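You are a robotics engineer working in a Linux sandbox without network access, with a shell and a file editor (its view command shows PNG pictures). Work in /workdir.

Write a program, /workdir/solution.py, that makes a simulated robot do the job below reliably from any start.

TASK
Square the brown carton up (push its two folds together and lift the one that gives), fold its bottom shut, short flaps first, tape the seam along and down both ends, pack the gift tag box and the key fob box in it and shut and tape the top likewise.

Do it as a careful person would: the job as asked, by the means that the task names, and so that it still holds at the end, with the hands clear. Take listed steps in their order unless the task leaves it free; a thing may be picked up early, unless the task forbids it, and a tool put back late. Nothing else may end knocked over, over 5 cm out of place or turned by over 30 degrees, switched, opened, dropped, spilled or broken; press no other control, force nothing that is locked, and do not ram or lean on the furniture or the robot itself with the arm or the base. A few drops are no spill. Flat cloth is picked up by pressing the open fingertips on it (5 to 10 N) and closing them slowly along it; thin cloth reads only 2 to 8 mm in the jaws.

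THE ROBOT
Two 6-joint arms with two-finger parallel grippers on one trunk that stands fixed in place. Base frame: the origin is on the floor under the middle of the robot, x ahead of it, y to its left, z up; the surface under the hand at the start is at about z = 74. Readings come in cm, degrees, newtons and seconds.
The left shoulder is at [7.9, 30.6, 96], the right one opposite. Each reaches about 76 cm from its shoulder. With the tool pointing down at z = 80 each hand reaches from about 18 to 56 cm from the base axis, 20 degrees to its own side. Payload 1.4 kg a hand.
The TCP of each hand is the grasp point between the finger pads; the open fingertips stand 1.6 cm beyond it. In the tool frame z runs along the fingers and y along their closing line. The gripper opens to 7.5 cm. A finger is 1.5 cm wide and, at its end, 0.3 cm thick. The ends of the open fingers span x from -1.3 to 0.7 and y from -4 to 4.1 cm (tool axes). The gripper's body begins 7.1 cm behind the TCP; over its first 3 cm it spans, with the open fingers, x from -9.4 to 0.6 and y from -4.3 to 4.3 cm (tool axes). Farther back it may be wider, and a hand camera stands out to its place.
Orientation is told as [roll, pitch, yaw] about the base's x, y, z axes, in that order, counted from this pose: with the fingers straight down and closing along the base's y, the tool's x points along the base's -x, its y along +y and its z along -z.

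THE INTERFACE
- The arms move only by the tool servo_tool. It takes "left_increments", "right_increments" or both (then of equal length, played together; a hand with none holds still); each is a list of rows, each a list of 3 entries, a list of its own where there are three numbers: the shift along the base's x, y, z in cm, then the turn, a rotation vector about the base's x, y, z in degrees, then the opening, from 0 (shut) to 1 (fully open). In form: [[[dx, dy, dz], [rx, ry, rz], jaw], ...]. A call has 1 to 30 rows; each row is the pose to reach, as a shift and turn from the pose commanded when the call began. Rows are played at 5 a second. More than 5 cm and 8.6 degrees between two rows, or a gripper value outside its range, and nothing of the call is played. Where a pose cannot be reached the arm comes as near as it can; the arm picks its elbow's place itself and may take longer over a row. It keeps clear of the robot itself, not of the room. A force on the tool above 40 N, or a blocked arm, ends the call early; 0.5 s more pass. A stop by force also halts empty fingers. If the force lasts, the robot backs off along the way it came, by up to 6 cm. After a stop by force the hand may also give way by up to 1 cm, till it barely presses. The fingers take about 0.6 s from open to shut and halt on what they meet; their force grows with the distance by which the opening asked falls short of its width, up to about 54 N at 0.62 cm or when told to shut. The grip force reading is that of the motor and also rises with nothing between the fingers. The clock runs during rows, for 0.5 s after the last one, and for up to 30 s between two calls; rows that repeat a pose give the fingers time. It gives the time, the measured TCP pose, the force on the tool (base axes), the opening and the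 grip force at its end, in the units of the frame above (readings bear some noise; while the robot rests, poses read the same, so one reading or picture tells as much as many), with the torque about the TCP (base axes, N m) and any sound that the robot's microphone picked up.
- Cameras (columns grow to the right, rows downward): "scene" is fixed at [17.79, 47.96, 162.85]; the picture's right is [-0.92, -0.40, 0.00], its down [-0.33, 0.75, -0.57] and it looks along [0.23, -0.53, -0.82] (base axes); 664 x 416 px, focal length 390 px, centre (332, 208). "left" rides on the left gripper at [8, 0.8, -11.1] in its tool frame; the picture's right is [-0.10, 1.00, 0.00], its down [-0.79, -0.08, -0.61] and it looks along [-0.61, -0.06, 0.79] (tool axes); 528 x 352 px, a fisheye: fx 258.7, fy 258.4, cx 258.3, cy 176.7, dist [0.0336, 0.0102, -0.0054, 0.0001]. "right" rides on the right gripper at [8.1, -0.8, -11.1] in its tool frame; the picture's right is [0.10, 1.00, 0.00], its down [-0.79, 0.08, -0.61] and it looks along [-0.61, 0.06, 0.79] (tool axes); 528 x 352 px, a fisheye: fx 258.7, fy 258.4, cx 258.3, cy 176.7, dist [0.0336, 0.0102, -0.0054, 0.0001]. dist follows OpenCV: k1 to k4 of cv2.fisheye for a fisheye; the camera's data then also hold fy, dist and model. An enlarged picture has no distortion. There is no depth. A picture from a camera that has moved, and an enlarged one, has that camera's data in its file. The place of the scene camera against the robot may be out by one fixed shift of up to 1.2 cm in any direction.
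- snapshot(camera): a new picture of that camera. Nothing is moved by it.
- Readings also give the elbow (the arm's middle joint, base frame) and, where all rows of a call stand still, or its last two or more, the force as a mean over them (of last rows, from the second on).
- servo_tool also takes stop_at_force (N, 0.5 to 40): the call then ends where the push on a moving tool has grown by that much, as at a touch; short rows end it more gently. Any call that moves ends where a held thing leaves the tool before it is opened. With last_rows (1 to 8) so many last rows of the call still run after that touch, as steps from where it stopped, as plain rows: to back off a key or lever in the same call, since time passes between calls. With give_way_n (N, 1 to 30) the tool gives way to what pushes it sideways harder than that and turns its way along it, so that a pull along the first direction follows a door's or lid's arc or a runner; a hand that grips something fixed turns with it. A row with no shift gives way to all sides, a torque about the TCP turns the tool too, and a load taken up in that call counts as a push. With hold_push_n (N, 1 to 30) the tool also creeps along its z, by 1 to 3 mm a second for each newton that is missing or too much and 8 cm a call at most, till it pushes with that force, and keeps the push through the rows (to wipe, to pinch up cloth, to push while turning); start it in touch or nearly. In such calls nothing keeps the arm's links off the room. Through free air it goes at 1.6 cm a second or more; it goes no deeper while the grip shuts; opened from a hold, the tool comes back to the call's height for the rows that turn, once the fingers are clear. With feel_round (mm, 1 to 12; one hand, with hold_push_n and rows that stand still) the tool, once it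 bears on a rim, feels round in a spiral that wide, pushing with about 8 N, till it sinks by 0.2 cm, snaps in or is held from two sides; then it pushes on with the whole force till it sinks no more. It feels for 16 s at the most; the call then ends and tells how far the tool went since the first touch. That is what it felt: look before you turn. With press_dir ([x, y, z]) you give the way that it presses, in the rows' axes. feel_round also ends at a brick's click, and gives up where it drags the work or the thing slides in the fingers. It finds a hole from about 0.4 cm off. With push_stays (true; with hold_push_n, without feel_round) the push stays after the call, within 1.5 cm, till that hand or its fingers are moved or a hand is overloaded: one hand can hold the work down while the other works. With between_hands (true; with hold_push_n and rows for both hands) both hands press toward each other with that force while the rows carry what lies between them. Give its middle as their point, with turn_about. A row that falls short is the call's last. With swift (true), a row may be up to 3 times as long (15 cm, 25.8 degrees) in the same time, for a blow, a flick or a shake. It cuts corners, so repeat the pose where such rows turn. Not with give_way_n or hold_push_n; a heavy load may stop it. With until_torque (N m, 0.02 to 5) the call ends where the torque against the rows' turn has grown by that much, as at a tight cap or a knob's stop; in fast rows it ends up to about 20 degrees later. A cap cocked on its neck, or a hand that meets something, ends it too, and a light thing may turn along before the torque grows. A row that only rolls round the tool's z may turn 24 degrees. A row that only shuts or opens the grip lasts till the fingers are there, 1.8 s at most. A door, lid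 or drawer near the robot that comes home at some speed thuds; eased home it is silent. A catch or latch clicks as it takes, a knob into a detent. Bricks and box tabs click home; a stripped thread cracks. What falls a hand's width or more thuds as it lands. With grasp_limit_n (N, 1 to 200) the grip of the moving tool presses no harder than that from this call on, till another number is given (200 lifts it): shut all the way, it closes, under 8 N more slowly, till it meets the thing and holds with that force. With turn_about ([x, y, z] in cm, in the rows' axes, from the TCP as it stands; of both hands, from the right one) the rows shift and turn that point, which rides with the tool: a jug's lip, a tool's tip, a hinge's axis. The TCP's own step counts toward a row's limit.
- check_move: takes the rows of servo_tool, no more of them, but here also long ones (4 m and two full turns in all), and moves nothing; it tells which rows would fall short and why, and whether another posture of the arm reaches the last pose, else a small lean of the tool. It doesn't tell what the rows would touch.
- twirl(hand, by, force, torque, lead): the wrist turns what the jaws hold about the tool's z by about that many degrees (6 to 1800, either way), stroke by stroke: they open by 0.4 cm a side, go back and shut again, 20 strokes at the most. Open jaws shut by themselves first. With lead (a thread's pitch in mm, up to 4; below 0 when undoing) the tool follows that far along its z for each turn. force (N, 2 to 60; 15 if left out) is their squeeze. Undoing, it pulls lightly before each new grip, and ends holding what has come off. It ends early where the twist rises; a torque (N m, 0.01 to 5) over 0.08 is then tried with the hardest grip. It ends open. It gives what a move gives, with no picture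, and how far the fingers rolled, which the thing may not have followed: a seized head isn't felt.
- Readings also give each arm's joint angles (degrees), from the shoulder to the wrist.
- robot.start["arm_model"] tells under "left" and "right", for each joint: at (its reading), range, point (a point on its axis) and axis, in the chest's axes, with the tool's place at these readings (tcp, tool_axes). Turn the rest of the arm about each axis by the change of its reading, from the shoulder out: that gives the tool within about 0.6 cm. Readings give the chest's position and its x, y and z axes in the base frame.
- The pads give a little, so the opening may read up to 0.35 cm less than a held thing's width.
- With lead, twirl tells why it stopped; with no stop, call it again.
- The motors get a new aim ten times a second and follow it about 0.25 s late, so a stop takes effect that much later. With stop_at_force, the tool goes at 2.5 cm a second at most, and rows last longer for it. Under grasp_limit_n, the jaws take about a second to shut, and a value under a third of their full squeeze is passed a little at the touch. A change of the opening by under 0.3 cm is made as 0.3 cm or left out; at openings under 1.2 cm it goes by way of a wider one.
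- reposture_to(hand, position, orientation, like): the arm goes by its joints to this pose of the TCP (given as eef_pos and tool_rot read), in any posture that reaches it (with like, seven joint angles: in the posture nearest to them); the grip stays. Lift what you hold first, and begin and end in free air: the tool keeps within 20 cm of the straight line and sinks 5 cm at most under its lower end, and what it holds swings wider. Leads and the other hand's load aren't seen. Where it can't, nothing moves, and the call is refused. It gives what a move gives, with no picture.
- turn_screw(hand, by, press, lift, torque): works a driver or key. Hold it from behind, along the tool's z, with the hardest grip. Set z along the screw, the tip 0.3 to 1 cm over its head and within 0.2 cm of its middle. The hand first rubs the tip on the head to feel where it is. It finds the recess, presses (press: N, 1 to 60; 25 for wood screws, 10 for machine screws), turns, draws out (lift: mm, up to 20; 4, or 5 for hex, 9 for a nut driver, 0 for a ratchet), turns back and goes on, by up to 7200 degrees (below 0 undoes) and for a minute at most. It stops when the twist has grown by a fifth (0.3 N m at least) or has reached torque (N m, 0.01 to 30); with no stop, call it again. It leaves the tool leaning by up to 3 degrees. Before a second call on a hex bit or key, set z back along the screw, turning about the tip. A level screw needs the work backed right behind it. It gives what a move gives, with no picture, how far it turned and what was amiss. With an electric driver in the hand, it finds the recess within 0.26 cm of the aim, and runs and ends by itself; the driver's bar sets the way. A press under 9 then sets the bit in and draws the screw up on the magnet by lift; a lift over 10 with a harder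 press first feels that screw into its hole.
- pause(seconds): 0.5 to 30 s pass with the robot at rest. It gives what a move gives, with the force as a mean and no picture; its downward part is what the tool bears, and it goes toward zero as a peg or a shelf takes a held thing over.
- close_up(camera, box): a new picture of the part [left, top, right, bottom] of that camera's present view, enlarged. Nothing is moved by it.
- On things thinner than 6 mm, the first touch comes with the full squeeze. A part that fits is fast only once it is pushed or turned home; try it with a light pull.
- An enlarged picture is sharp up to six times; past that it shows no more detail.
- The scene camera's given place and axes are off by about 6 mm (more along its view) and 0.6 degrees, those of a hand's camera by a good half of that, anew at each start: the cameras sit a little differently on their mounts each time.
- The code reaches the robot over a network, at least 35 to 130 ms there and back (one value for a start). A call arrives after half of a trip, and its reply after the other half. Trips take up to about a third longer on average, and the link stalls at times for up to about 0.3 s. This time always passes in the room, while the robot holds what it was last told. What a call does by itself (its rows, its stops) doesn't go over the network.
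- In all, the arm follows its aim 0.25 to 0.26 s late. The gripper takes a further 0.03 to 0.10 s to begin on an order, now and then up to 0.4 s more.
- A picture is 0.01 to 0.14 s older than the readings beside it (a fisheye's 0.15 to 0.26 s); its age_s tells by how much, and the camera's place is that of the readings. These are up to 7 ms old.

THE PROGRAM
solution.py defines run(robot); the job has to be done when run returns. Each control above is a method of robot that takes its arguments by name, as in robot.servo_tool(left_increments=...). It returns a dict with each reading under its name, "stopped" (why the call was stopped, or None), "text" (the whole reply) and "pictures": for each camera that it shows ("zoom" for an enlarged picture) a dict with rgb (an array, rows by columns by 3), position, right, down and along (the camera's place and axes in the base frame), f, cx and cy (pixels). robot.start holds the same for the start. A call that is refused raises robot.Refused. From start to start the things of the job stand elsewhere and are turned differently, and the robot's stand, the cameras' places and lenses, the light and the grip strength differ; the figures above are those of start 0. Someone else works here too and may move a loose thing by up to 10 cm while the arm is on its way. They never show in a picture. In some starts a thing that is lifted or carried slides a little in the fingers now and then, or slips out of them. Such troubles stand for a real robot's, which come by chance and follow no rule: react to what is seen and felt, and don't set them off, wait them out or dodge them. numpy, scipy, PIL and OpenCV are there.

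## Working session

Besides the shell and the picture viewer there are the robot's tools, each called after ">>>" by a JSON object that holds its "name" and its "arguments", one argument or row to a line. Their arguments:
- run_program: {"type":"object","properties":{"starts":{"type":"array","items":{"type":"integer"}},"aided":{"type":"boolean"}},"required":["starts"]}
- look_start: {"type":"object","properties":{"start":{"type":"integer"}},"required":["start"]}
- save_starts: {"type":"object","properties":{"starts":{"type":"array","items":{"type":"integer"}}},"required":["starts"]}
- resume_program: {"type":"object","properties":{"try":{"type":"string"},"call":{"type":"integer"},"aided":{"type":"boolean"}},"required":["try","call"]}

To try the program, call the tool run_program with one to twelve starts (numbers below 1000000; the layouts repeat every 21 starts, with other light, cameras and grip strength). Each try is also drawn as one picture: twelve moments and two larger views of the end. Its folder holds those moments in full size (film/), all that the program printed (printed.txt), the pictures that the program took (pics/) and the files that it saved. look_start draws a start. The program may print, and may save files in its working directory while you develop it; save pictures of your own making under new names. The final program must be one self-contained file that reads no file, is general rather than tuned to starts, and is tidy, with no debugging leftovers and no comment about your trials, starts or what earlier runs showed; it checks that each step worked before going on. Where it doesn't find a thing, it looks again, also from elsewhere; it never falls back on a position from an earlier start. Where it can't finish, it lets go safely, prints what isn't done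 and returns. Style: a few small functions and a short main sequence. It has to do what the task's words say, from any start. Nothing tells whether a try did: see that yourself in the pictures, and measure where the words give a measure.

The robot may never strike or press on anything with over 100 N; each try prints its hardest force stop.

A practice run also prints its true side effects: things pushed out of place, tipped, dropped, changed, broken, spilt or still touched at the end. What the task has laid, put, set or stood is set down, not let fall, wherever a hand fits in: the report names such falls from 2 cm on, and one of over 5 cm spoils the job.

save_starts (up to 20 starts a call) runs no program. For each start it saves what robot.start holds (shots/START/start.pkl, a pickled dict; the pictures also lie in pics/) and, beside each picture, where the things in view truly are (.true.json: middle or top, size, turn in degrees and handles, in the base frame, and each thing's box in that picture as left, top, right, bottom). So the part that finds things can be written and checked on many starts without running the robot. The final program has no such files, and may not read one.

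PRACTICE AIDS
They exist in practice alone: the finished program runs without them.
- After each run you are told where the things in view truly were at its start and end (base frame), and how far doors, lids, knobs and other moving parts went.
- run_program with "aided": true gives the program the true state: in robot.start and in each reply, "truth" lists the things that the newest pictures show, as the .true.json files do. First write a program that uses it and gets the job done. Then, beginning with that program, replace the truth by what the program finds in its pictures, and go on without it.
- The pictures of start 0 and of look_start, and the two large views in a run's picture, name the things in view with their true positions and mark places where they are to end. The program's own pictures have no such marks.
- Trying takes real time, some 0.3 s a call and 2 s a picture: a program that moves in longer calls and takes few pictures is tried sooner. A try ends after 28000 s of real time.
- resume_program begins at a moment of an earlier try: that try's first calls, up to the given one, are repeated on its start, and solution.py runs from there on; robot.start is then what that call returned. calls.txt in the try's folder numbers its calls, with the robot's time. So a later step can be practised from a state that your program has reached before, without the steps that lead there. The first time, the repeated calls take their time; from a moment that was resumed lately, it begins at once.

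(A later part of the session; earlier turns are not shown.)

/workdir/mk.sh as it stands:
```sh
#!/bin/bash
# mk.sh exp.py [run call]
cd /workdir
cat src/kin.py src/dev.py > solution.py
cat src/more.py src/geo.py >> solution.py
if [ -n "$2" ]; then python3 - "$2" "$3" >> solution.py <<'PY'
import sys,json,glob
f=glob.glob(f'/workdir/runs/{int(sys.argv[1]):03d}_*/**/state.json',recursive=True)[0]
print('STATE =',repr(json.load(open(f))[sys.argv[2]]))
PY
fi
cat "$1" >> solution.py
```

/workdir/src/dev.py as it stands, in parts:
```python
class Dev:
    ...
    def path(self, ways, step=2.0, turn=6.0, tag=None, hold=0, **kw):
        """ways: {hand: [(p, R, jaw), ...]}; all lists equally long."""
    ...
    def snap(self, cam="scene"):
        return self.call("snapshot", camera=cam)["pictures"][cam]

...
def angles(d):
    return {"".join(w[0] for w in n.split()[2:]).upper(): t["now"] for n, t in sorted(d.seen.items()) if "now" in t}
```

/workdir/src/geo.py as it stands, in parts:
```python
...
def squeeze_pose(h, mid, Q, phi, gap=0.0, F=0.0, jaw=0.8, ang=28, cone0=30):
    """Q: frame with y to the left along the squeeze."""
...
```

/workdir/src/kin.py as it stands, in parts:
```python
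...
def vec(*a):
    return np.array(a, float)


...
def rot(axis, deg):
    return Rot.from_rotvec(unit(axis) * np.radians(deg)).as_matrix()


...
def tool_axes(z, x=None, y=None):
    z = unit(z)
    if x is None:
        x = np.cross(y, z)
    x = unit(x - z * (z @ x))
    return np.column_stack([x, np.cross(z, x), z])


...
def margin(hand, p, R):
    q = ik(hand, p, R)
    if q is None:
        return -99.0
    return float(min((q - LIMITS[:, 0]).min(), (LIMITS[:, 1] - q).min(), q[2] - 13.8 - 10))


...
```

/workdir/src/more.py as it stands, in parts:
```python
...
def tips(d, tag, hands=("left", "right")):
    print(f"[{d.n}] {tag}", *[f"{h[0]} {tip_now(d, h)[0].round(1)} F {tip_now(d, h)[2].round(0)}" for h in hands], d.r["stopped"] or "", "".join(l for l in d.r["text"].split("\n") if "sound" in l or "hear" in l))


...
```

View /workdir/start0/pics/000_scene.png

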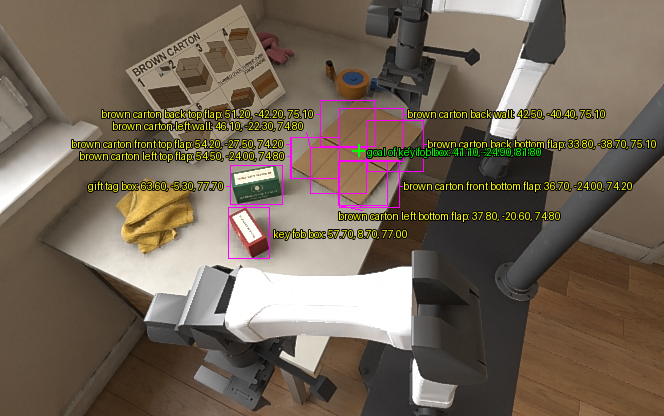

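```bash
cd /workdir; cat exp/e12.py exp/e13.py exp/e16.py exp/e17.py exp/e18.py; ls start0 start0/pics shots/0 shots/0/pics; cat shots/0/pics/*scene*.true.json | head -c 5000
```

```text
TL, TR, HL, HR = 35, 35, 0.0, 0.5

def run(robot):
    d = Dev(robot)
    sc = scene_of(d)
    d.snap()
    t = d.truth["brown carton inside"]; u = rot(Z, t["yaw"]) @ X; v = np.cross(Z, u)
    c = np.array(t["top"]) + v * 4.45; c[2] = 74.3
    base = rot(Z, t["yaw"] + 90) @ aim(0, 0)
    RL, RR = rot(v, -TL) @ base, rot(v, TR) @ base
    L = c - u * 11.0; H = c + u * 11.0
    d.path({"left": [tip_cmd("left", L - u * 1.5 + Z * 14, RL, jaw=0), tip_cmd("left", L - u * 1.5 + Z * 1.5, RL)],
            "right": [tip_cmd("right", H + u * 16.5 + Z * 12, RR, jaw=0), tip_cmd("right", H + u * 16.5 + Z * 1.5, RR)]})
    d.path({"left": [tip_cmd("left", L - u * 1.5, RL), tip_cmd("left", L - u * 1.5, RL, [0, 0, -5])],
            "right": [tip_cmd("right", H + u * 16.5, RR), tip_cmd("right", H + u * 16.5, RR, [0, 0, -5])]}, step=0.5); tips(d, "table")
    L[2], H[2] = tip_now(d, "left")[0][2] + HL, tip_now(d, "right")[0][2] + HR
    print("z", L[2], H[2])
    d.path({"left": [tip_cmd("left", L - u * 1.5 + Z * .4, RL)], "right": [tip_cmd("right", H + u * 16.5 + Z * .4, RR)]}, step=0.5)
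    off = settle(d, {"left": (L - u * 1 + Z * 0.05, RL), "right": (H + u * 16, RR)}); tips(d, "off"); print(off, [tip_now(d, h)[0][2] for h in off])
    d.path({"left": [tip_cmd("left", L + u * 0.6 + off["left"], RL, -Z)], "right": [tip_cmd("right", H + u * 14.4 + off["right"], RR)]}, step=0.3); tips(d, f"in"); print([tip_now(d, h)[0][2] for h in off])
    d.snap("right"); d.snap("left"); d.snap()
    L, H = tip_now(d, "left")[0], tip_now(d, "right")[0] - u * 15
    d.mem.update(L=L, H=H, u=u, base=base)
    def at(t, F, tl=TL, tr=TR):
        a = np.radians(t)
        p = H + u * (15 * np.cos(a)) + Z * 15 * np.sin(a)
        n = unit(p - L)
        d.path({"left": [tip_cmd("left", L, rot(v, -tl) @ base, n * F - Z * 2)], "right": [tip_cmd("right", p, rot(v, tr) @ base, -n * F)]}, step=0.7, turn=4); tips(d, f"arc {t} F {F}")
        print(angles(d).get("LW"), d.seen.get("brown carton back wall", {}).get("centre"))
        return angles(d).get("LW")
    at(0, 6)
    for F in (6, 9, 12, 15, 18, 21, 24, 27):
        if at(5, F) > 3.5: break
    else:
        return
    for t, F, tl, tr in ((8, F * .8, TL, TR), (12, 8, TL, TR - 4), (18, 6, TL, TR - 8), (30, 5, TL, 20), (45, 4, TL, 15), (60, 3, TL, 10), (75, 3, 40, 10), (90, 3, 45, 10)):
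        at(t, F, tl, tr)
        if d.r["stopped"] or np.linalg.norm(tip_now(d, "left")[0] - tip_now(d, "right")[0]) < np.hypot(22 + 15 * np.cos(np.radians(t)), 15 * np.sin(np.radians(t))) - 4: break
    d.snap("right"); d.snap("left"); d.snap()

def run(robot):
    d = Dev(robot)
    m = {k: np.array(v) for k, v in d.mem.items() if k != "sc"}
    L, H, u, base = m["L"], m["H"], m["u"], m["base"]; v = np.cross(Z, u)
    d.snap()
    def at(t, tr=25, r=14.3, tl=58):
        a = np.radians(t)
        p = H + u * (r * np.cos(a)) + Z * r * np.sin(a)
        d.path({"left": [tip_cmd("left", L, rot(v, -tl) @ base, - Z * 2)], "right": [tip_cmd("right", p, rot(v, tr) @ base)]}, step=0.5, turn=3)
        print(d.n, t, angles(d).get("LW"), d.seen.get("brown carton inside", {}).get("top"), tip_now(d, "right")[2].round(1))
    for t in (90, 80, 70, 60, 50, 40, 30, 50, 70, 90, 100, 110, 120, 110, 100, 90, 80, 70, 60, 50, 70, 90, 110, 120, 130, 135, 120, 110, 100, 90, 80, 70, 60):
        at(t, 25 if t < 100 else 10)
    d.snap("right"); d.snap("left"); d.snap()
import pickle
def run(robot):
    d = Dev(robot)
    sc = robot.start["pictures"]["scene"]
    out = []
    h = "right"
    p = vec(56, -28, 112)
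    for roll, jaw in ((90, 1), (0, 1), (0, 0), (-90, 0)):
        view = unit(p - X * 8 - sc["position"])
        z = unit(X - view * (X @ view))
        R = tool_axes(z, x=view) @ rot(Z, roll)
        pp = p + R @ vec(2, 0, 0)
        tgo(d, h, pp, R, jaw, hold=4)
        pt, Rt = to_true(h, d.p[h], d.R[h])
        z = d.zoom_at([pt + Rt @ q for q in cube(vec(-1, 0, -11), [12, 9, 14])], sc, pad=0)
        out.append((z, pt, Rt))
    pickle.dump(out, open("hand.pkl", "wb"))

def run(robot):
    d = Dev(robot)
    d.snap()
    sc = scene_of(d)
    l, r = (np.array(d.truth[f"brown carton {n} wall"]["centre"]) for n in ("left", "right"))
    mid = (l + r) / 2; mid[2] = 82.0
    Q = rot(Z, d.truth["brown carton"]["yaw"] + 90)
    both = lambda *a, **k: {h: [squeeze_pose(h, *a, **k)] for h in ("left", "right")}
    for h, s in (("left", 1), ("right", -1)):
        d.rel(h, Y * s * 4); d.rel(h, Z * 5)
    d.path(both(mid + Z * 2, Q, 0, gap=5)); d.path(both(mid, Q, 0, gap=2))
    d.snap()
    d.path(both(mid, Q, 0, F=6), step=0.7); tips(d, "grip"); print(angles(d))
    m2 = vec(44, -4, 86.9)
    for phi, z in ((0, 84), (20, 88), (45, 90), (70, 89.5), (90, 88.5)):
        p = mid + (m2 - mid) * phi / 90; p[2] = z
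        d.path(both(p, rot(Z, (d.truth["brown carton"]["yaw"] + 90) * (1 - phi / 90)) if phi == 0 else np.eye(3), phi, F=6), step=1.5, turn=5); tips(d, f"phi {phi}")
    d.snap(); d.tell("carton"); 
    d.path(both(m2 - Z * 0.2, np.eye(3), 90, F=6), step=0.5); tips(d, "down")
    d.path(both(m2 - Z * 0.2, np.eye(3), 90, gap=3), step=0.7); tips(d, "off")
    d.snap(); d.tell("carton"); d.snap("left"); d.snap("right")

def run(robot):
    d = Dev(robot)
    d.snap()
    mid = vec(43.25, -5.95, 82)
    Q = rot(Z, -6)
    both = lambda *a, **k: {h: [squeeze_pose(h, *a, **k)] for h in ("left", "right")}
    def tell():
        print("   ", [(n, d.seen[f"brown carton {n}"]["centre"]) for n in ("left wall", "right wall", "back top flap", "back bottom flap") if f"brown carton {n}" in d.seen], angles(d).get("LW"))
    for phi, z in ((0, 83), (5, 83.5), (10, 84.5), (15, 85.3), (20, 86), (30, 87.5), (40, 88.5), (50, 89), (60, 89.2), (70, 88.9)):
        d.path(both(vec(*mid[:2], z), Q, phi, F=6), step=0.5, turn=3); tips(d, f"phi {phi}"); tell()
        if angles(d).get("LW") < 80: break
    print(d.r["text"][:1500])
    d.snap("left"); d.snap("right"); d.snap()
shots/0:
pics
start.pkl

shots/0/pics:
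000_left.json
000_left.png
000_left.true.json
000_right.json
000_right.png
000_right.true.json
000_scene.json
000_scene.png
000_scene.true.json

start0:
pics

start0/pics:
000_left.json
000_left.png
000_right.json
000_right.png
000_scene.json
000_scene.png
{"time_s": 0.0, "things": [{"name": "brown carton", "centre": [45.4, -25.7, 74.2], "size": [22.0, 10.1, 0.4], "yaw": -101.0, "tilt": 0, "foot_top_z": [74.0, 74.3]}, {"name": "gift tag box", "centre": [63.6, -5.3, 77.7], "size": [5.2, 12.5, 7.5], "yaw": -51.0, "tilt": 0, "foot_top_z": [74.0, 81.5], "box": [230, 165, 282, 204]}, {"name": "brown carton inside", "top": [41.1, -24.9, 81.8], "size": [20.8, 13.8], "yaw": -101.0}, {"name": "key fob box", "centre": [57.7, 8.7, 77.0], "size": [5.0, 11.0, 6.0], "yaw": 59.0, "tilt": 0, "foot_top_z": [74.0, 80.0], "box": [228, 207, 269, 258]}, {"name": "brown carton front bottom flap", "centre": [36.7, -24.0, 74.2], "handles": [[34.5, -19.9, 74.2]], "moves": "turns", "axis": [0.2, 0.98, 0.0], "pivot": [40.5, -24.8, 74.2], "now": 0.0, "shut_open": [90.0, 0.0], "box": [339, 160, 399, 207]}, {"name": "brown carton back bottom flap", "centre": [33.8, -38.7, 75.1], "handles": [[30.2, -41.6, 75.1]], "moves": "turns", "axis": [-0.2, -0.98, 0.0], "pivot": [37.5, -39.5, 75.1], "now": 0.0, "shut_open": [90.0, 0.0], "box": [367, 120, 423, 171]}, {"name": "brown carton left bottom flap", "centre": [37.8, -20.6, 74.8], "handles": [[34.4, -22.4, 74.9]], "moves": "turns", "axis": [-0.2, -0.98, 0.03], "pivot": [41.5, -21.4, 74.8], "now": 0.0, "shut_open": [90.0, 0.0], "box": [338, 161, 387, 205]}, {"name": "brown carton back wall", "centre": [42.5, -40.4, 75.1], "moves": "turns", "axis": [-0.98, 0.2, 0.0], "pivot": [40.3, -51.2, 74.9], "now": 178.0, "shut_open": [90.0, 0.0], "box": [339, 108, 403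, 161]}, {"name": "brown carton left wall", "centre": [46.1, -22.3, 74.8], "moves": "turns", "axis": [-0.98, 0.2, 0.0], "pivot": [44.7, -29.7, 74.9], "now": 2.0, "shut_open": [90.0, 0.0], "box": [310, 147, 366, 193]}, {"name": "brown carton left top flap", "centre": [54.5, -24.0, 74.8], "handles": [[57.4, -24.6, 74.8]], "moves": "turns", "axis": [0.2, 0.98, -0.03], "pivot": [50.7, -23.2, 74.8], "now": 0.0, "shut_open": [90.0, 0.0], "box": [291, 137, 339, 178]}, {"name": "brown carton front top flap", "centre": [54.2, -27.5, 74.2], "handles": [[57.1, -28.1, 74.2]], "moves": "turns", "axis": [-0.2, -0.98, 0.0], "pivot": [50.4, -26.7, 74.2], "now": 0.0, "shut_open": [90.0, 0.0], "box": [290, 137, 339, 178]}, {"name": "brown carton back top flap", "centre": [51.2, -42.2, 75.1], "handles": [[54.1, -42.8, 75.1]], "moves": "turns", "axis": [0.2, 0.98, 0.0], "pivot": [47.5, -41.4, 75.1], "now": 0.0, "shut_open": [90.0, 0.0], "box": [320, 100, 375, 146]}]}
```

```bash
cd /workdir; ls runs/002_start1 runs/002_start1/pics runs/003_start1/pics runs/004_start1/pics runs/031_start6 runs/031_start6/*/; cat runs/031_start6/printed.txt | head -60; cat runs/029_start6/printed.txt | head -60; cat last.sh mont.py pic.py
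```

```text
runs/002_start1:
pics

runs/002_start1/pics:
000_left.json
000_left.png
000_right.json
000_right.png
000_scene.json
000_scene.png

runs/003_start1/pics:
000_left.json
000_left.png
000_right.json
000_right.png
000_scene.json
000_scene.png
001_zoom.json
001_zoom.png
002_zoom.json
002_zoom.png
003_zoom.json
003_zoom.png
004_zoom.json
004_zoom.png
005_zoom.json
005_zoom.png
006_zoom.json
006_zoom.png
007_zoom.json
007_zoom.png

runs/004_start1/pics:
000_left.json
000_left.png
000_right.json
000_right.png
000_scene.json
000_scene.png
002_right.json
002_right.png
003_zoom.json
003_zoom.png
006_right.json
006_right.png
007_zoom.json
007_zoom.png
008_zoom.json
008_zoom.png
009_zoom.json
009_zoom.png
011_right.json
011_right.png
012_zoom.json
012_zoom.png
013_zoom.json
013_zoom.png
016_right.json
016_right.png
017_zoom.json
017_zoom.png
018_zoom.json
018_zoom.png

runs/031_start6:
calls.txt
film
film.png
pics
printed.txt
solution.py
state.json

runs/031_start6/film/:
00_144s.png
01_144s.png
02_146s.png
03_146s.png
04_146s.png
05_155s.png
06_155s.png
07_156s.png
08_156s.png
09_156s.png
10_156s.png
11_156s.png

runs/031_start6/pics/:
112_scene.json
112_scene.png
122_left.json
122_left.png
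123_right.json
123_right.png
124_scene.json
124_scene.png
[84] phi 0 l [44.4  5.4 82.5] F [ 1.  5. -0.] r [ 42.  -17.2  82.7] F [-1. -5. -0.]  
    [('left wall', [44.7, 5.0, 82.1]), ('right wall', [42.4, -17.2, 82.2]), ('back top flap', [52.5, -7.1, 89.7]), ('back bottom flap', [34.9, -5.2, 90.0])] 89.3
[85] phi 5 l [44.5  5.4 83.2] F [ 1.  6. -0.] r [ 42.  -17.1  83.3] F [-1. -6.  1.]  
    [('left wall', [44.7, 5.0, 82.8]), ('right wall', [42.4, -17.2, 82.8]), ('back top flap', [53.0, -7.1, 89.7]), ('back bottom flap', [35.4, -5.3, 91.3])] 89.7
[86] phi 10 l [44.3  5.4 84.3] F [-1.  7.  1.] r [ 41.9 -17.2  84.3] F [-1. -6.  1.]  
    [('left wall', [45.5, 4.8, 81.9]), ('right wall', [42.9, -17.3, 83.6]), ('back top flap', [53.0, -7.3, 90.4]), ('back bottom flap', [35.4, -5.2, 90.4])] 85.8
[87] phi 15 l [44.3  5.3 85.1] F [-0.  6.  0.] r [ 42.1 -17.2  85.1] F [-0. -5.  0.]  
    [('left wall', [45.6, 4.9, 81.9]), ('right wall', [43.2, -17.3, 83.3]), ('back top flap', [53.2, -7.3, 90.3]), ('back bottom flap', [35.6, -5.4, 90.3])] 85.4
[88] phi 20 l [44.3  5.2 85.8] F [ 1.  5. -0.] r [ 41.9 -17.3  85.7] F [-1. -6.  0.]  
    [('left wall', [45.6, 4.8, 81.9]), ('right wall', [43.4, -17.4, 83.1]), ('back top flap', [53.3, -7.3, 90.2]), ('back bottom flap', [35.6, -5.5, 90.2])] 85.4
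[89] phi 30 l [44.3  5.2 87.2] F [ 1.  5. -1.] r [ 41.9 -17.3  87.1] F [-1. -5. -0.]  
    [('left wall', [45.6, 4.9, 81.9]), ('right wall', [43.4, -17.4, 83.0]), ('back top flap', [53.3, -7.3, 90.1]), ('back bottom flap', [35.6, -5.6, 90.1])] 85.3
[90] phi 40 l [44.2  5.1 88.7] F [0. 6. 1.] r [ 42.  -17.3  88.2] F [-0. -5. -0.]  
    [('left wall', [45.6, 5.1, 81.9]), ('right wall', [43.8, -17.2, 82.6]), ('back top flap', [53.5, -7.1, 89.9]), ('back bottom flap', [35.8, -5.7, 89.9])] 85.1
[91] phi 50 l [44.1  4.7 89.3] F [1. 4. 0.] r [ 41.9 -16.7  89. ] F [ 0. -3. -1.]  
    [('left wall', [45.5, 5.9, 81.8]), ('right wall', [44.2, -16.1, 85.4]), ('back top flap', [53.6, -6.9, 91.2]), ('back bottom flap', [35.9, -5.8, 91.2])] 70.1
t: 155.9
left_eef_pos: [44.39, 5.86, 90.89]
left_tool_rot: [29.5, -62.6, -124.7]
left_force: [-4.9, 1.0, -1.1]
left_ft_torque: [0.02, -0.01, 0.01]
left_finger_gap: 6.04
left_grip_force: 0.4
left_joint angles: [15.6, 25.8, 0.0, 105.8, 20.4, 27.0, -73.5]
left_elbow: [19.01, 26.41, 119.79]
right_eef_pos: [41.57, -18.25, 89.31]
right_tool_rot: [-21.8, -61.3, 104.9]
right_force: [-2.8, -1.3, -1.1]
right_ft_torque: [-0.01, 0.01, 0.07]
right_finger_gap: 6.0
right_grip_force: 0.0
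right_joint angles: [-1.5, 16.2, 0.0, 120.4, 27.8, 27.6, -83.9]
right_elbow: [15.3, -30.21, 121.4]
left joints allow a turn about the tool's z of: [40.0, -200.0]
right joints allow a turn about the tool's z of: [210.0, -30.0]
chest position: [0.0, -0.0, 96.0]
chest axes: [[1.0, 0.0, 0.0], [0.0, 1.0, 0.0], [0.0, 0.0, 1.0]]
[82] grip l [44.5  5.3 82.2] F [-1.  7.  1.] r [ 42.1 -17.1  82.3] F [-2. -6.  1.]  
{'BBF': 0.0, 'BTF': 0.0, 'BW': 90.4, 'FBF': 0.3, 'LBF': 0.0, 'LTF': 0.4, 'LW': 89.6, 'RBF': -0.0, 'RTF': -0.0, 'RW': 89.6}
[83] phi 0 l [44.4  5.4 83.4] F [ 0.  6. -0.] r [ 41.8 -17.2  83.7] F [-3. -6.  1.]  
[84] phi 20 l [43.3  5.9 87.7] F [-1.  6.  1.] r [ 43.3 -16.8  87.6] F [-0. -5. -0.]  
[85] phi 45 l [43.5  6.1 90.2] F [0. 5. 0.] r [ 43.4 -16.2  89.9] F [-0. -6.  0.]  
[86] phi 70 l [43.7  6.2 90.4] F [-0.  5.  1.] r [ 44.1 -15.3  90.6] F [ 1. -5.  2.]  
Traceback (most recent call last):
  File "solution.py", line 497, in run
    d.path(both(p, rot(Z, (d.truth["brown carton"]["yaw"] + 90) * (1 - phi / 90)) if phi == 0 else np.eye(3), phi, F=6), step=1.5, turn=5); tips(d, f"phi {phi}")
           ~~~~^^^^^^^^^^^^^^^^^^^^^^^^^^^^^^^^^^^^^^^^^^^^^^^^^^^^^^^^^^^^^^^^^^^^^^^^^^^^^^^^^^^^^^^^^^^^^^^^^^^^^^^^
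  File "solution.py", line 488, in <lambda>
    both = lambda *a, **k: {h: [squeeze_pose(h, *a, **k)] for h in ("left", "right")}
                                ~~~~~~~~~~~~^^^^^^^^^^^^
  File "solution.py", line 478, in squeeze_pose
    return (*loaded(h, tip - R @ vec(-0.6, 0, 1.6), R, [(tip, y * F)]), jaw)
             ~~~~~~^^^^^^^^^^^^^^^^^^^^^^^^^^^^^^^^^^^^^^^^^^^^^^^^^^^
  File "solution.py", line 340, in loaded
    assert np.all(qc > LIMITS[:, 0]) and np.all(qc < LIMITS[:, 1]), ("limit", qc)
           ^^^^^^^^^^^^^^^^^^^^^^^^^^^^^^^^^^^^^^^^^^^^^^^^^^^^^^^
AssertionError: ('limit', array([  2.  ,  53.93,  64.63,  92.2 , -66.49, -91.05]))
#!/bin/bash
# last.sh N cols scale : montage of last N pics of the newest run
cd /workdir; r=$(ls -d runs/* | tail -1); python3 mont.py tmp/m.png ${2:-3} ${3:-1} $(ls $r/pics/*.png | tail -$1)
import sys
from PIL import Image, ImageDraw
def mont(files, out, cols=2, scale=1.0, label=True):
    ims=[Image.open(f).convert('RGB') for f in files]
    ims=[im.resize((int(im.width*scale),int(im.height*scale)),Image.LANCZOS) for im in ims]
    w=max(i.width for i in ims); h=max(i.height for i in ims)
    rows=(len(ims)+cols-1)//cols
    M=Image.new('RGB',(w*cols,h*rows))
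    d=ImageDraw.Draw(M)
    for k,im in enumerate(ims):
        M.paste(im,((k%cols)*w,(k//cols)*h))
        if label:
            t='/'.join(files[k].split('/')[-3::2])
            d.rectangle([(k%cols)*w,(k//cols)*h,(k%cols)*w+6*len(t)+4,(k//cols)*h+12],fill=(0,0,0))
            d.text(((k%cols)*w+2,(k//cols)*h),t,fill=(255,255,0))
    M.save(out)
if __name__=='__main__':
    mont(sys.argv[4:],sys.argv[1],int(sys.argv[2]),float(sys.argv[3]))
import sys,json; sys.path.insert(0,'/workdir/src')
from kin import *
from PIL import Image
def load(f):
    c=json.load(open(f.replace('.png','.json')))
    c={k:(np.array(v) if isinstance(v,list) else v) for k,v in c.items()}
    c['rgb']=np.array(Image.open(f).convert('RGB')); return c
```

```bash
cd /workdir; python3 mont.py tmp/m.png 3 0.6 runs/003_start1/pics/00[1-7]_zoom.png runs/004_start1/pics/003_zoom.png runs/004_start1/pics/007_zoom.png; python3 -c "
from PIL import Image
print(Image.open('tmp/m.png').size)"
```

```text
(1194, 948)
```

View /workdir/tmp/m.png

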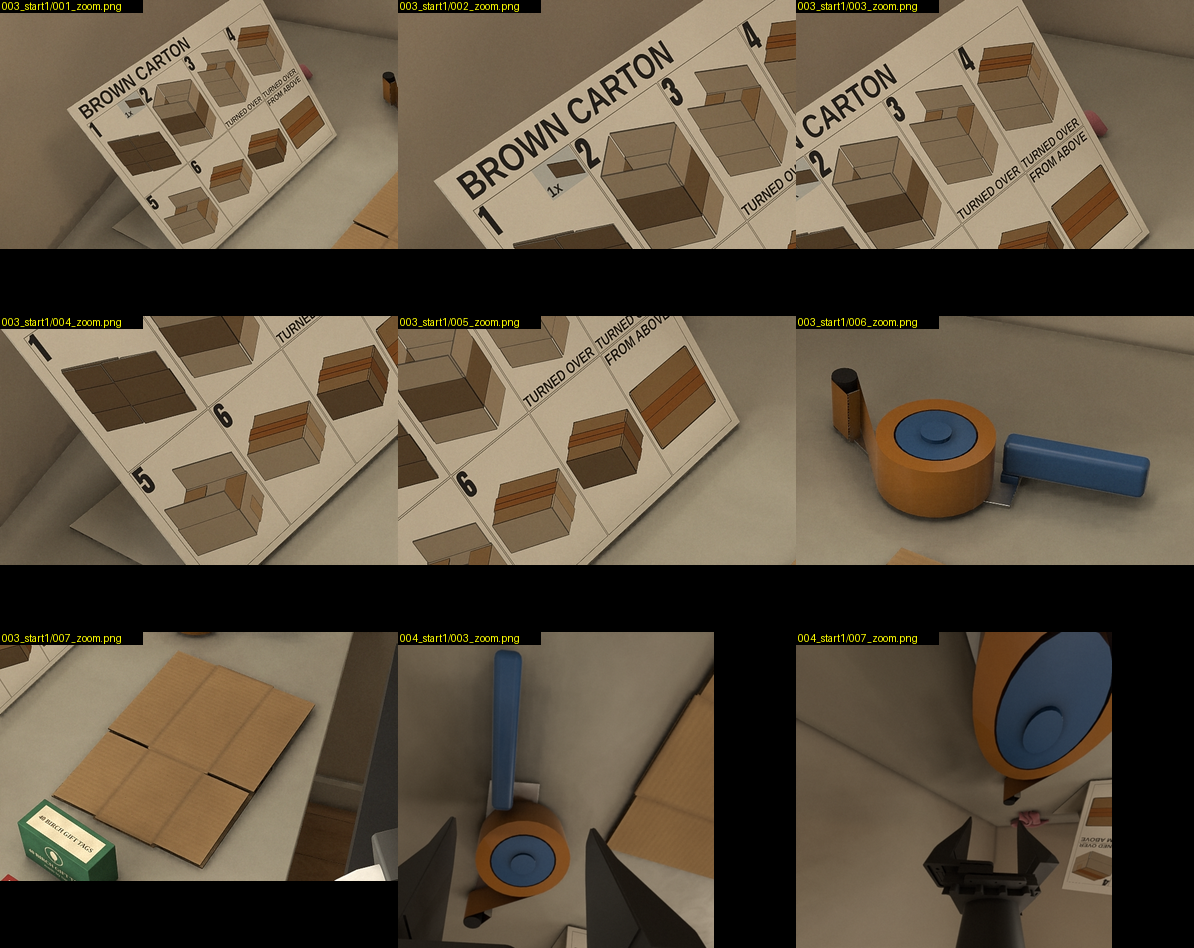

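View /workdir/runs/031_start6/film.png

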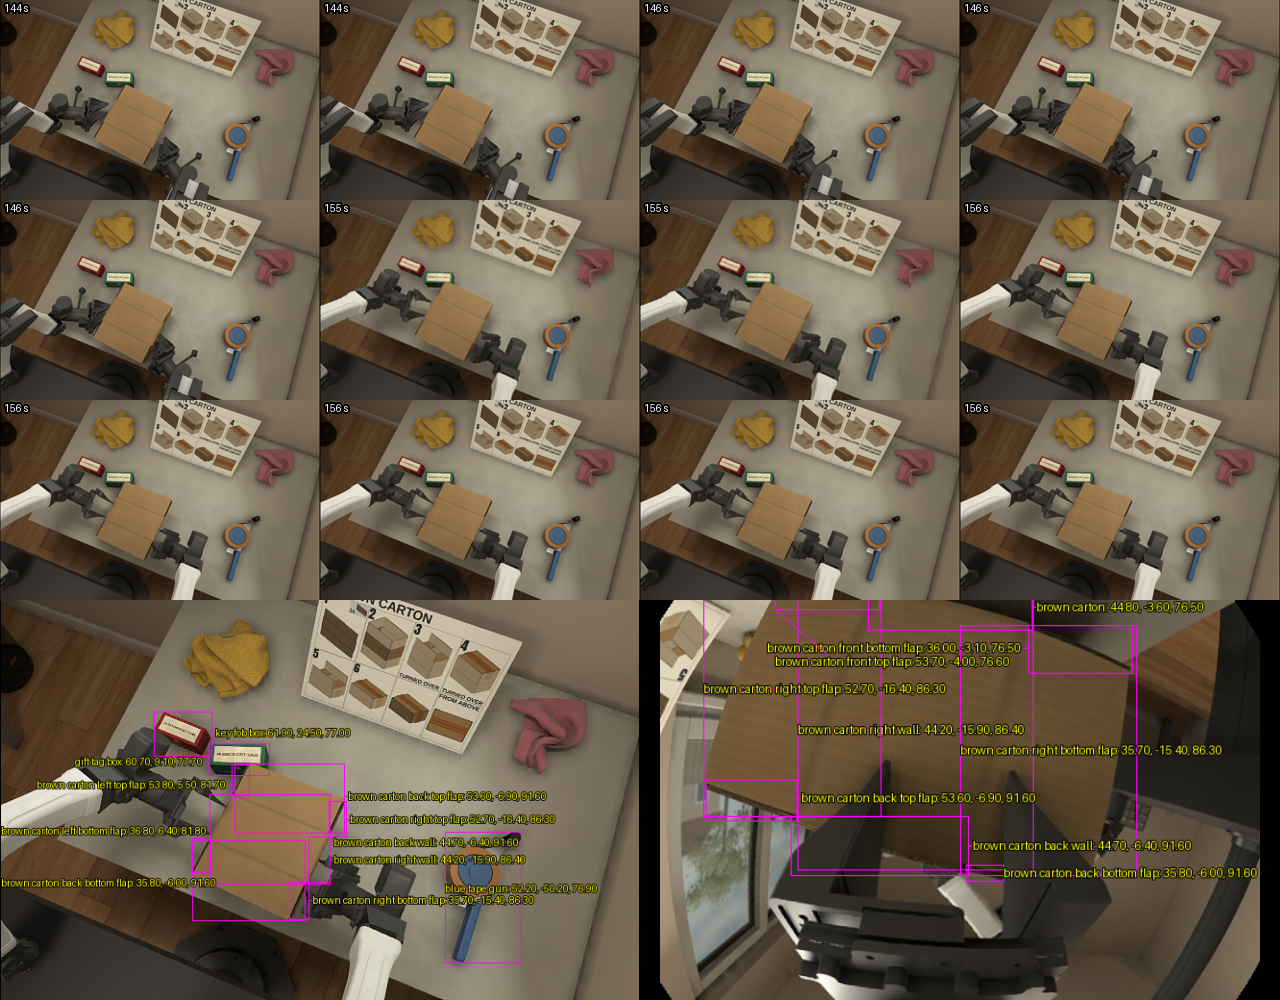

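```bash
cd /workdir; cat > exp/e19.py <<'EOF'

def run(robot):
    d = Dev(robot)
    d.snap()
    both = lambda *a, **k: {h: [squeeze_pose(h, *a, **k)] for h in ("left", "right")}
    def tell():
        print("   ", [(n, d.seen[f"brown carton {n}"]["centre"]) for n in ("left wall", "right wall", "back top flap", "back bottom flap") if f"brown carton {n}" in d.seen], angles(d).get("LW"))
    d.path(both(vec(43.25, -5.95, 85.3), rot(Z, -6), 15, gap=3), step=0.7); tell()
    l, r = (np.array(d.truth[f"brown carton {n} wall"]["centre"]) for n in ("left", "right"))
    mid = (l + r) / 2; mid[2] = 82.0
    yaw = d.truth["brown carton"]["yaw"] + 90
    Q = rot(Z, yaw)
    d.path(both(mid, Q, 0, gap=2, cone0=20), step=1)
    d.path(both(mid, Q, 0, F=8, cone0=20), step=0.7); tips(d, "grip"); tell()
    m2 = vec(45, -1, 0)
    for phi, z in ((0, 83), (5, 83.8), (10, 84.8), (15, 85.6), (20, 86.4), (30, 87.8), (40, 88.8), (50, 89.3), (60, 89.4), (70, 89.1), (80, 88.3), (90, 87.5), (90, 86.7)):
        p = mid + (m2 - mid) * phi / 90; p[2] = z
        d.path(both(p, rot(Z, yaw * (1 - phi / 90)), phi, F=8, cone0=20), step=0.5, turn=3); tips(d, f"phi {phi}"); tell()
        if angles(d).get("LW") < 80: return
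    d.path(both(p, np.eye(3), 90, gap=3, cone0=20), step=0.7); tips(d, "off")
    d.snap(); d.tell("carton"); d.snap("left"); d.snap("right")
EOF
./mk.sh exp/e19.py 31 87
```

```text
(no output)
```

>>> {"name": "resume_program", "arguments": {
  "try": "runs/031_start6",
  "call": 87,
  "aided": true
}}

```text
start 6: the program crashed; ended at 154 s after 3 calls; force stops 0; side effects: none; picture: runs/032_start6/film.png
truly, at the start (base frame, cm): brown carton middle [51.2, -11.2, 74.2], turned -90.0 degrees; gift tag box middle [60.7, 9.0, 77.7], turned -160.0 degrees; brown carton inside top [46.7, -11.2, 81.8], turned -90.0 degrees; key fob box middle [51.6, 20.3, 77.0], turned -180.0 degrees; brown carton back bottom flap middle [42.3, -26.2, 75.1], turned to 0.0 degrees (shut 90.0, open 0.0); blue tape gun middle [52.2, -50.2, 76.9], turned 0.0 degrees; brown carton back wall middle [51.2, -26.2, 75.1], turned to 178.0 degrees (shut 90.0, open 0.0)
truly, at the end (base frame, cm): brown carton middle [44.6, -6.0, 74.2], turned -95.0 degrees; gift tag box middle [60.7, 9.1, 77.7], turned -160.0 degrees; key fob box middle [61.9, 24.5, 77.0], turned 179.0 degrees; brown carton left wall middle [45.5, 4.3, 81.8], turned to 83.5 degrees (shut 90.0, open 0.0); brown carton right wall middle [43.5, -18.0, 81.8], turned to 83.5 degrees (shut 90.0, open 0.0); brown carton right bottom flap middle [35.0, -17.2, 81.8], turned to -0.0 degrees (shut 90.0, open 0.0); brown carton left top flap middle [54.0, 3.4, 81.8], turned to 0.4 degrees (shut 90.0, open 0.0); brown carton left bottom flap middle [37.1, 5.0, 81.8], turned to 0.0 degrees (shut 90.0, open 0.0); brown carton right top flap middle [51.9, -18.8, 81.8], turned to -0.0 degrees (shut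 90.0, open 0.0); brown carton back wall middle [44.4, -7.7, 89.5], turned to 96.5 degrees (shut 90.0, open 0.0); brown carton back bottom flap middle [35.6, -6.9, 89.4], turned to 0.0 degrees (shut 90.0, open 0.0); brown carton front top flap middle [53.4, -6.9, 74.3], turned to 1.2 degrees (shut 90.0, open 0.0); brown carton front bottom flap middle [35.7, -5.2, 74.2], turned to 0.4 degrees (shut 90.0, open 0.0); brown carton back top flap middle [53.3, -8.5, 89.4], turned to 0.0 degrees (shut 90.0, open 0.0); blue tape gun middle [52.2, -50.2, 76.9], turned 0.0 degrees; yellow t-shirt middle [85.4, 22.3, 76.2], its own corners (two of the hem, then the upper outer ends) [[80.3, 20.0, 74.3], [85.8, 22.9, 74.2], [88.6, 16.1, 74.1], [81.0, 33.8, 74.1]], the middle of its top edge [89.9, 25.8, 74.2], 22% lying open
truly, parts that move: brown carton back bottom flap turns from 90 (shut) to 0 (open) degrees: 0 at the start, 0 to 0 on the way, 0 at the end; brown carton back wall turns from 90 (shut) to 0 (open) degrees: 178 at the start, 90.3 to 178 on the way, 96.5 at the end; brown carton left wall turns from 90 (shut) to 0 (open) degrees: 89.6 at the start, 83.5 to 89.7 on the way, 83.5 at the end; brown carton right wall turns from 90 (shut) to 0 (open) degrees: 89.6 at the start, 83.5 to 89.7 on the way, 83.5 at the end; brown carton right bottom flap turns from 90 (shut) to 0 (open) degrees: -0 at the start, -0 to -0 on the way, -0 at the end; brown carton left top flap turns from 90 (shut) to 0 (open) degrees: 0.4 at the start, 0.4 to 0.4 on the way, 0.4 at the end; brown carton left bottom flap turns from 90 (shut) to 0 (open) degrees: 0 at the start, 0 to 0 on the way, 0 at the end; brown carton right top flap turns from 90 (shut) to 0 (open) degrees: -0 at the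 start, -0 to -0 on the way, -0 at the end
    [('left wall', [45.5, 4.3, 81.8]), ('right wall', [43.5, -18.0, 81.8]), ('back top flap', [53.3, -8.5, 89.4]), ('back bottom flap', [35.6, -6.9, 89.4])] 83.5
Traceback (most recent call last):
  File "solution.py", line 493, in run
    d.path(both(mid, Q, 0, F=8, cone0=20), step=0.7); tips(d, "grip"); tell()
           ~~~~^^^^^^^^^^^^^^^^^^^^^^^^^^
  File "solution.py", line 484, in <lambda>
    both = lambda *a, **k: {h: [squeeze_pose(h, *a, **k)] for h in ("left", "right")}
                                ~~~~~~~~~~~~^^^^^^^^^^^^
  File "solution.py", line 478, in squeeze_pose
    return (*loaded(h, tip - R @ vec(-0.6, 0, 1.6), R, [(tip, y * F)]), jaw)
             ~~~~~~^^^^^^^^^^^^^^^^^^^^^^^^^^^^^^^^^^^^^^^^^^^^^^^^^^^
  File "solution.py", line 340, in loaded
    assert np.all(qc > LIMITS[:, 0]) and np.all(qc < LIMITS[:, 1]), ("limit", qc)
           ^^^^^^^^^^^^^^^^^^^^^^^^^^^^^^^^^^^^^^^^^^^^^^^^^^^^^^^
AssertionError: ('limit', array([ -1.27,  49.18, 152.83, -91.68, -66.02, -90.68]))
```

```bash
cd /workdir; cat > tmp/lib.py <<'EOF'
exec(open('/workdir/src/kin.py').read()+open('/workdir/src/dev.py').read()+open('/workdir/src/more.py').read()+open('/workdir/src/geo.py').read())
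EOF
cat > tmp/t1.py <<'EOF'
exec(open('/workdir/tmp/lib.py').read())
def pose(h, mid, Q, phi, ang, cone0):
    s = 1 if h == "left" else -1
    a = np.radians(ang)
    R = Q @ rot(Y, phi + cone0) @ tool_axes(vec(np.sin(a), -s * np.cos(a), 0), x=vec(np.cos(a), s * np.sin(a), 0))
    tip = mid + Q[:,1]*s * 11.35
    return tip - R @ vec(-0.6, 0, 1.6), R
for ang in (15,20,28):
  for c0 in (20,25,30,35,40):
    print(ang,c0,[round(margin(h,*pose(h,vec(44.5,-6.8,82),rot(Z,-5),0,ang,c0))) for h in ("left","right")],
      [[round(margin(h,*pose(h,vec(x,0,86.7),rot(Z,0),90,ang,c0))) for h in ("left","right")] for x in (36,38,40,42,44,48)])
EOF
python3 tmp/t1.py; cat tmp/search.py
```

```text
15 20 [5, 8] [[12, 12], [12, 12], [12, 12], [12, 12], [12, 12], [12, 12]]
15 25 [11, 10] [[12, 12], [12, 12], [12, 12], [12, 12], [12, 12], [12, 12]]
15 30 [17, 11] [[12, 12], [12, 12], [12, 12], [12, 12], [12, 12], [9, 9]]
15 35 [21, 11] [[11, 11], [11, 11], [12, 12], [12, 12], [12, 12], [1, 1]]
15 40 [20, 11] [[11, 11], [11, 11], [11, 11], [10, 10], [5, 5], [-7, -7]]
20 20 [4, 2] [[17, 17], [17, 17], [17, 17], [17, 17], [17, 17], [17, 17]]
20 25 [10, 12] [[16, 16], [17, 17], [17, 17], [17, 17], [17, 17], [14, 14]]
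20 30 [17, 17] [[16, 16], [16, 16], [16, 16], [16, 16], [16, 16], [5, 5]]
20 35 [24, 17] [[16, 16], [16, 16], [16, 16], [13, 13], [9, 9], [-3, -3]]
20 40 [27, 17] [[15, 15], [15, 15], [11, 11], [6, 6], [1, 1], [-13, -13]]
28 20 [3, -5] [[24, 24], [24, 24], [24, 24], [24, 24], [25, 25], [17, 17]]
28 25 [10, 5] [[24, 24], [24, 24], [24, 24], [23, 23], [18, 18], [8, 8]]
28 30 [17, 15] [[23, 23], [23, 23], [20, 20], [15, 15], [11, 11], [-1, -1]]
28 35 [25, 24] [[20, 20], [17, 17], [13, 13], [8, 8], [3, 3], [-12, -12]]
28 40 [33, 25] [[14, 14], [10, 10], [6, 6], [1, 1], [-5, -5], [-99, -99]]
exec(open('/workdir/src/kin.py').read())
import itertools,sys
ROLLER=vec(23.55,-3.35,0)
def ikv(hand,P,R):
    # P (n,3), one R
    w=P-R@vec(4.4,0,16.63)-base_of(hand)
    q1=np.arctan2(w[:,1],w[:,0]); c,s=np.cos(q1),np.sin(q1)
    A=lambda v:np.stack([c*v[0]+s*v[1],-s*v[0]+c*v[1],v[2]+0*c],1)
    z,y=A(R[:,2]),A(R[:,1]); r=np.hypot(w[:,0],w[:,1])
    q5=-np.arcsin(np.clip(z[:,1],-1,1)); pit=np.arctan2(-z[:,2],z[:,0])
    by=np.stack([np.sin(q5)*np.cos(pit),np.cos(q5),-np.sin(q5)*np.sin(pit)],1); bz=np.stack([np.sin(pit),0*pit,np.cos(pit)],1)
    q6=np.arctan2((y*bz).sum(1),(y*by).sum(1))
    j0=r-7.4*np.cos(pit)-2; j2=w[:,2]+7.4*np.sin(pit)
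    d=np.hypot(j0,j2); a,b=26.4,np.hypot(24.5,6)
    ok=(d<a+b)&(d>8)
    q2=np.arctan2(j0,j2)-np.arccos(np.clip((a*a+d*d-b*b)/(2*a*d),-1,1))
    q3=np.pi-np.arccos(np.clip((a*a+b*b-d*d)/(2*a*b),-1,1))+np.arctan2(6,24.5)
    q=np.degrees(np.stack([q1,q2,q3,pit-q2-q3+np.pi/2,q5,q6],1)); q[:,3]=(q[:,3]+180)%360-180
    m=np.minimum((q-LIMITS[:,0]).min(1),(LIMITS[:,1]-q).min(1)); m=np.minimum(m,q[:,2]-23.8)
    m=np.minimum(m,(r-12)*3)
    return np.where(ok,m,-99),q
def gun_axes(u,alpha):
    a=np.radians(alpha); xg,yg=-np.cos(a)*u-np.sin(a)*Z,-np.sin(a)*u+np.cos(a)*Z
    return np.column_stack([xg,yg,np.cross(xg,yg)])
if __name__=='__main__':
    G=np.array([[x,y,0] for x in np.arange(36,66,2.) for y in np.arange(-46,20,2.)])
    path=[(-12.5,-5.5,85),(-12.5,1.2,85),(-6,1.2,70),(0,1.2,50),(12.5,1.2,45),(12.5,-5.5,40),(12.5,-5.5,25)]
    for flip in (0,1):
      for beta in (-45,-30,-15,0,15,30,45,60,75):
        gR=aim0=rot(Y,-beta)@DOWN@rot(Z,180*flip); gp=vec(3,0,-0.7)
        res=[]
        for az in range(0,360,15):
            u=rot(Z,az)@X; ms=[]
            for top in (84.5,92):
                m=np.full(len(G),99.)
                for s,h,al in path:
                    A=gun_axes(u,al); m=np.minimum(m,ikv('right',G+u*s+Z*(top+h)+A@(gp-ROLLER),A@gR)[0])
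                ms.append(m)
            res.append((az,ms[0].max(),G[ms[0].argmax()][:2],ms[1].max(),G[ms[1].argmax()][:2],np.minimum(*ms).max(),G[np.minimum(*ms).argmax()][:2]))
        b=max(res,key=lambda r:r[1]); c=max(res,key=lambda r:r[3]); e=max(res,key=lambda r:r[5])
        print('flip',flip,'beta',beta,'low: az',b[0],round(b[1]),b[2],'| high: az',c[0],round(c[3]),c[4],'| both az',e[0],round(e[5]),e[6],'| az ok high',[r[0] for r in res if r[3]>5])
```

```bash
cd /workdir; sed -i 's/cone0=20/cone0=33, ang=22/g; s/m2 = vec(45, -1, 0)/m2 = vec(41, -3, 0)/' exp/e19.py; ./mk.sh exp/e19.py 31 87
```

```text
(no output)
```

>>> {"name": "resume_program", "arguments": {
  "try": "runs/031_start6",
  "call": 87,
  "aided": true
}}

```text
start 6: the program crashed; ended at 173 s after 17 calls; force stops 0; side effects: carton right is still touched; carton back is still touched; picture: runs/033_start6/film.png
truly, at the start (base frame, cm): brown carton middle [51.2, -11.2, 74.2], turned -90.0 degrees; gift tag box middle [60.7, 9.0, 77.7], turned -160.0 degrees; brown carton inside top [46.7, -11.2, 81.8], turned -90.0 degrees; key fob box middle [51.6, 20.3, 77.0], turned -180.0 degrees; brown carton back bottom flap middle [42.3, -26.2, 75.1], turned to 0.0 degrees (shut 90.0, open 0.0); blue tape gun middle [52.2, -50.2, 76.9], turned 0.0 degrees; brown carton back wall middle [51.2, -26.2, 75.1], turned to 178.0 degrees (shut 90.0, open 0.0)
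truly, at the end (base frame, cm): brown carton middle [42.5, -5.4, 74.2], turned -94.0 degrees; gift tag box middle [60.7, 9.1, 77.7], turned -160.0 degrees; key fob box middle [61.9, 24.5, 77.0], turned 179.0 degrees; brown carton back wall middle [42.8, -0.7, 88.8], turned to 71.7 degrees (shut 90.0, open 0.0); brown carton right wall middle [41.8, -14.2, 81.5], turned to 108.3 degrees (shut 90.0, open 0.0); brown carton left wall middle [43.5, 8.1, 81.4], turned to 108.3 degrees (shut 90.0, open 0.0); brown carton back bottom flap middle [34.0, -0.1, 88.8], turned to 0.1 degrees (shut 90.0, open 0.0); brown carton left bottom flap middle [35.0, 8.7, 81.4], turned to 0.0 degrees (shut 90.0, open 0.0); brown carton right bottom flap middle [33.4, -13.6, 81.5], turned to -0.0 degrees (shut 90.0, open 0.0); brown carton right top flap middle [50.3, -14.8, 81.5], turned to -0.0 degrees (shut 90.0, open 0.0); brown carton back top flap middle [51.7, -1.3, 88.8], turned to 0.0 degrees (shut 90.0, open 0.0); brown carton left top flap middle [51.9, 7.5, 81.4], turned to 0.4 degrees (shut 90.0, open 0.0); brown carton front bottom flap middle [33.6, -4.8, 74.3], turned to 1.2 degrees (shut 90.0, open 0.0); brown carton front top flap middle [51.3, -6.1, 74.2], turned to 1.0 degrees (shut 90.0, open 0.0); blue tape gun middle [52.2, -50.2, 76.9], turned 0.0 degrees
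truly, parts that move: brown carton back bottom flap turns from 90 (shut) to 0 (open) degrees: 0 at the start, 0 to 0.1 on the way, 0.1 at the end; brown carton back wall turns from 90 (shut) to 0 (open) degrees: 178 at the start, 71.7 to 178 on the way, 71.7 at the end; brown carton right wall turns from 90 (shut) to 0 (open) degrees: 85.4 at the start, 83.5 to 108.3 on the way, 108.3 at the end; brown carton left wall turns from 90 (shut) to 0 (open) degrees: 85.4 at the start, 83.5 to 108.3 on the way, 108.3 at the end; brown carton right bottom flap turns from 90 (shut) to 0 (open) degrees: -0 at the start, -0 to -0 on the way, -0 at the end; brown carton left bottom flap turns from 90 (shut) to 0 (open) degrees: 0 at the start, 0 to 0 on the way, 0 at the end; brown carton left top flap turns from 90 (shut) to 0 (open) degrees: 0.4 at the start, 0.4 to 0.4 on the way, 0.4 at the end; brown carton right top flap turns from 90 (shut) to 0 (open) degrees: -0 at the start, -0 to -0 on the way, -0 at the end
  
    [('left wall', [43.4, 5.6, 81.8]), ('right wall', [41.5, -16.7, 81.9]), ('back top flap', [51.3, -5.7, 89.5]), ('back bottom flap', [33.6, -4.1, 89.5])] 94.6
[100] phi 60 l [41.7  5.2 90.5] F [0. 1. 0.] r [ 41.3 -13.9  90.3] F [-0. -1.  0.]  
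    [('left wall', [43.4, 6.8, 81.8]), ('right wall', [41.7, -15.5, 81.8]), ('back top flap', [51.5, -3.9, 89.4]), ('back bottom flap', [33.8, -2.6, 89.4])] 98.6
[101] phi 70 l [41.3  5.4 90.6] F [ 1. -1.  0.] r [ 41.5 -13.1  90.7] F [ 0. -1.  1.]  
    [('left wall', [43.4, 7.3, 81.7]), ('right wall', [41.8, -15.0, 81.8]), ('back top flap', [51.6, -3.1, 89.2]), ('back bottom flap', [33.9, -1.8, 89.2])] 101.4
[102] phi 80 l [41.4  5.8 90.8] F [1. 1. 2.] r [ 41.8 -12.5  90.9] F [ 1. -0.  3.]  
    [('left wall', [43.4, 7.7, 81.6]), ('right wall', [41.8, -14.6, 81.7]), ('back top flap', [51.6, -2.2, 89.1]), ('back bottom flap', [33.9, -1.0, 89.0])] 104.6
[103] phi 90 l [41.6  6.4 90.9] F [1. 3. 5.] r [ 42.2 -11.8  91.2] F [ 2. -1.  5.]  
    [('left wall', [43.5, 8.0, 81.5]), ('right wall', [41.8, -14.3, 81.6]), ('back top flap', [51.7, -1.5, 88.8]), ('back bottom flap', [34.0, -0.2, 88.8])] 107.5
[104] phi 90 l [41.7  6.4 90.8] F [1. 4. 6.] r [ 42.3 -11.6  91.1] F [ 2. -1.  7.]  
    [('left wall', [43.5, 8.1, 81.4]), ('right wall', [41.8, -14.2, 81.5]), ('back top flap', [51.7, -1.3, 88.8]), ('back bottom flap', [34.0, -0.1, 88.8])] 108.3
Traceback (most recent call last):
  File "solution.py", line 499, in run
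    d.path(both(p, np.eye(3), 90, gap=3, cone0=33, ang=22), step=0.7); tips(d, "off")
           ~~~~^^^^^^^^^^^^^^^^^^^^^^^^^^^^^^^^^^^^^^^^^^^
  File "solution.py", line 484, in <lambda>
    both = lambda *a, **k: {h: [squeeze_pose(h, *a, **k)] for h in ("left", "right")}
                                ~~~~~~~~~~~~^^^^^^^^^^^^
  File "solution.py", line 478, in squeeze_pose
    return (*loaded(h, tip - R @ vec(-0.6, 0, 1.6), R, [(tip, y * F)]), jaw)
             ~~~~~~^^^^^^^^^^^^^^^^^^^^^^^^^^^^^^^^^^^^^^^^^^^^^^^^^^^
  File "solution.py", line 340, in loaded
    assert np.all(qc > LIMITS[:, 0]) and np.all(qc < LIMITS[:, 1]), ("limit", qc)
           ^^^^^^^^^^^^^^^^^^^^^^^^^^^^^^^^^^^^^^^^^^^^^^^^^^^^^^^
AssertionError: ('limit', array([ -4.05,  52.86,  77.01,  92.12, -65.79, -99.98]))
```

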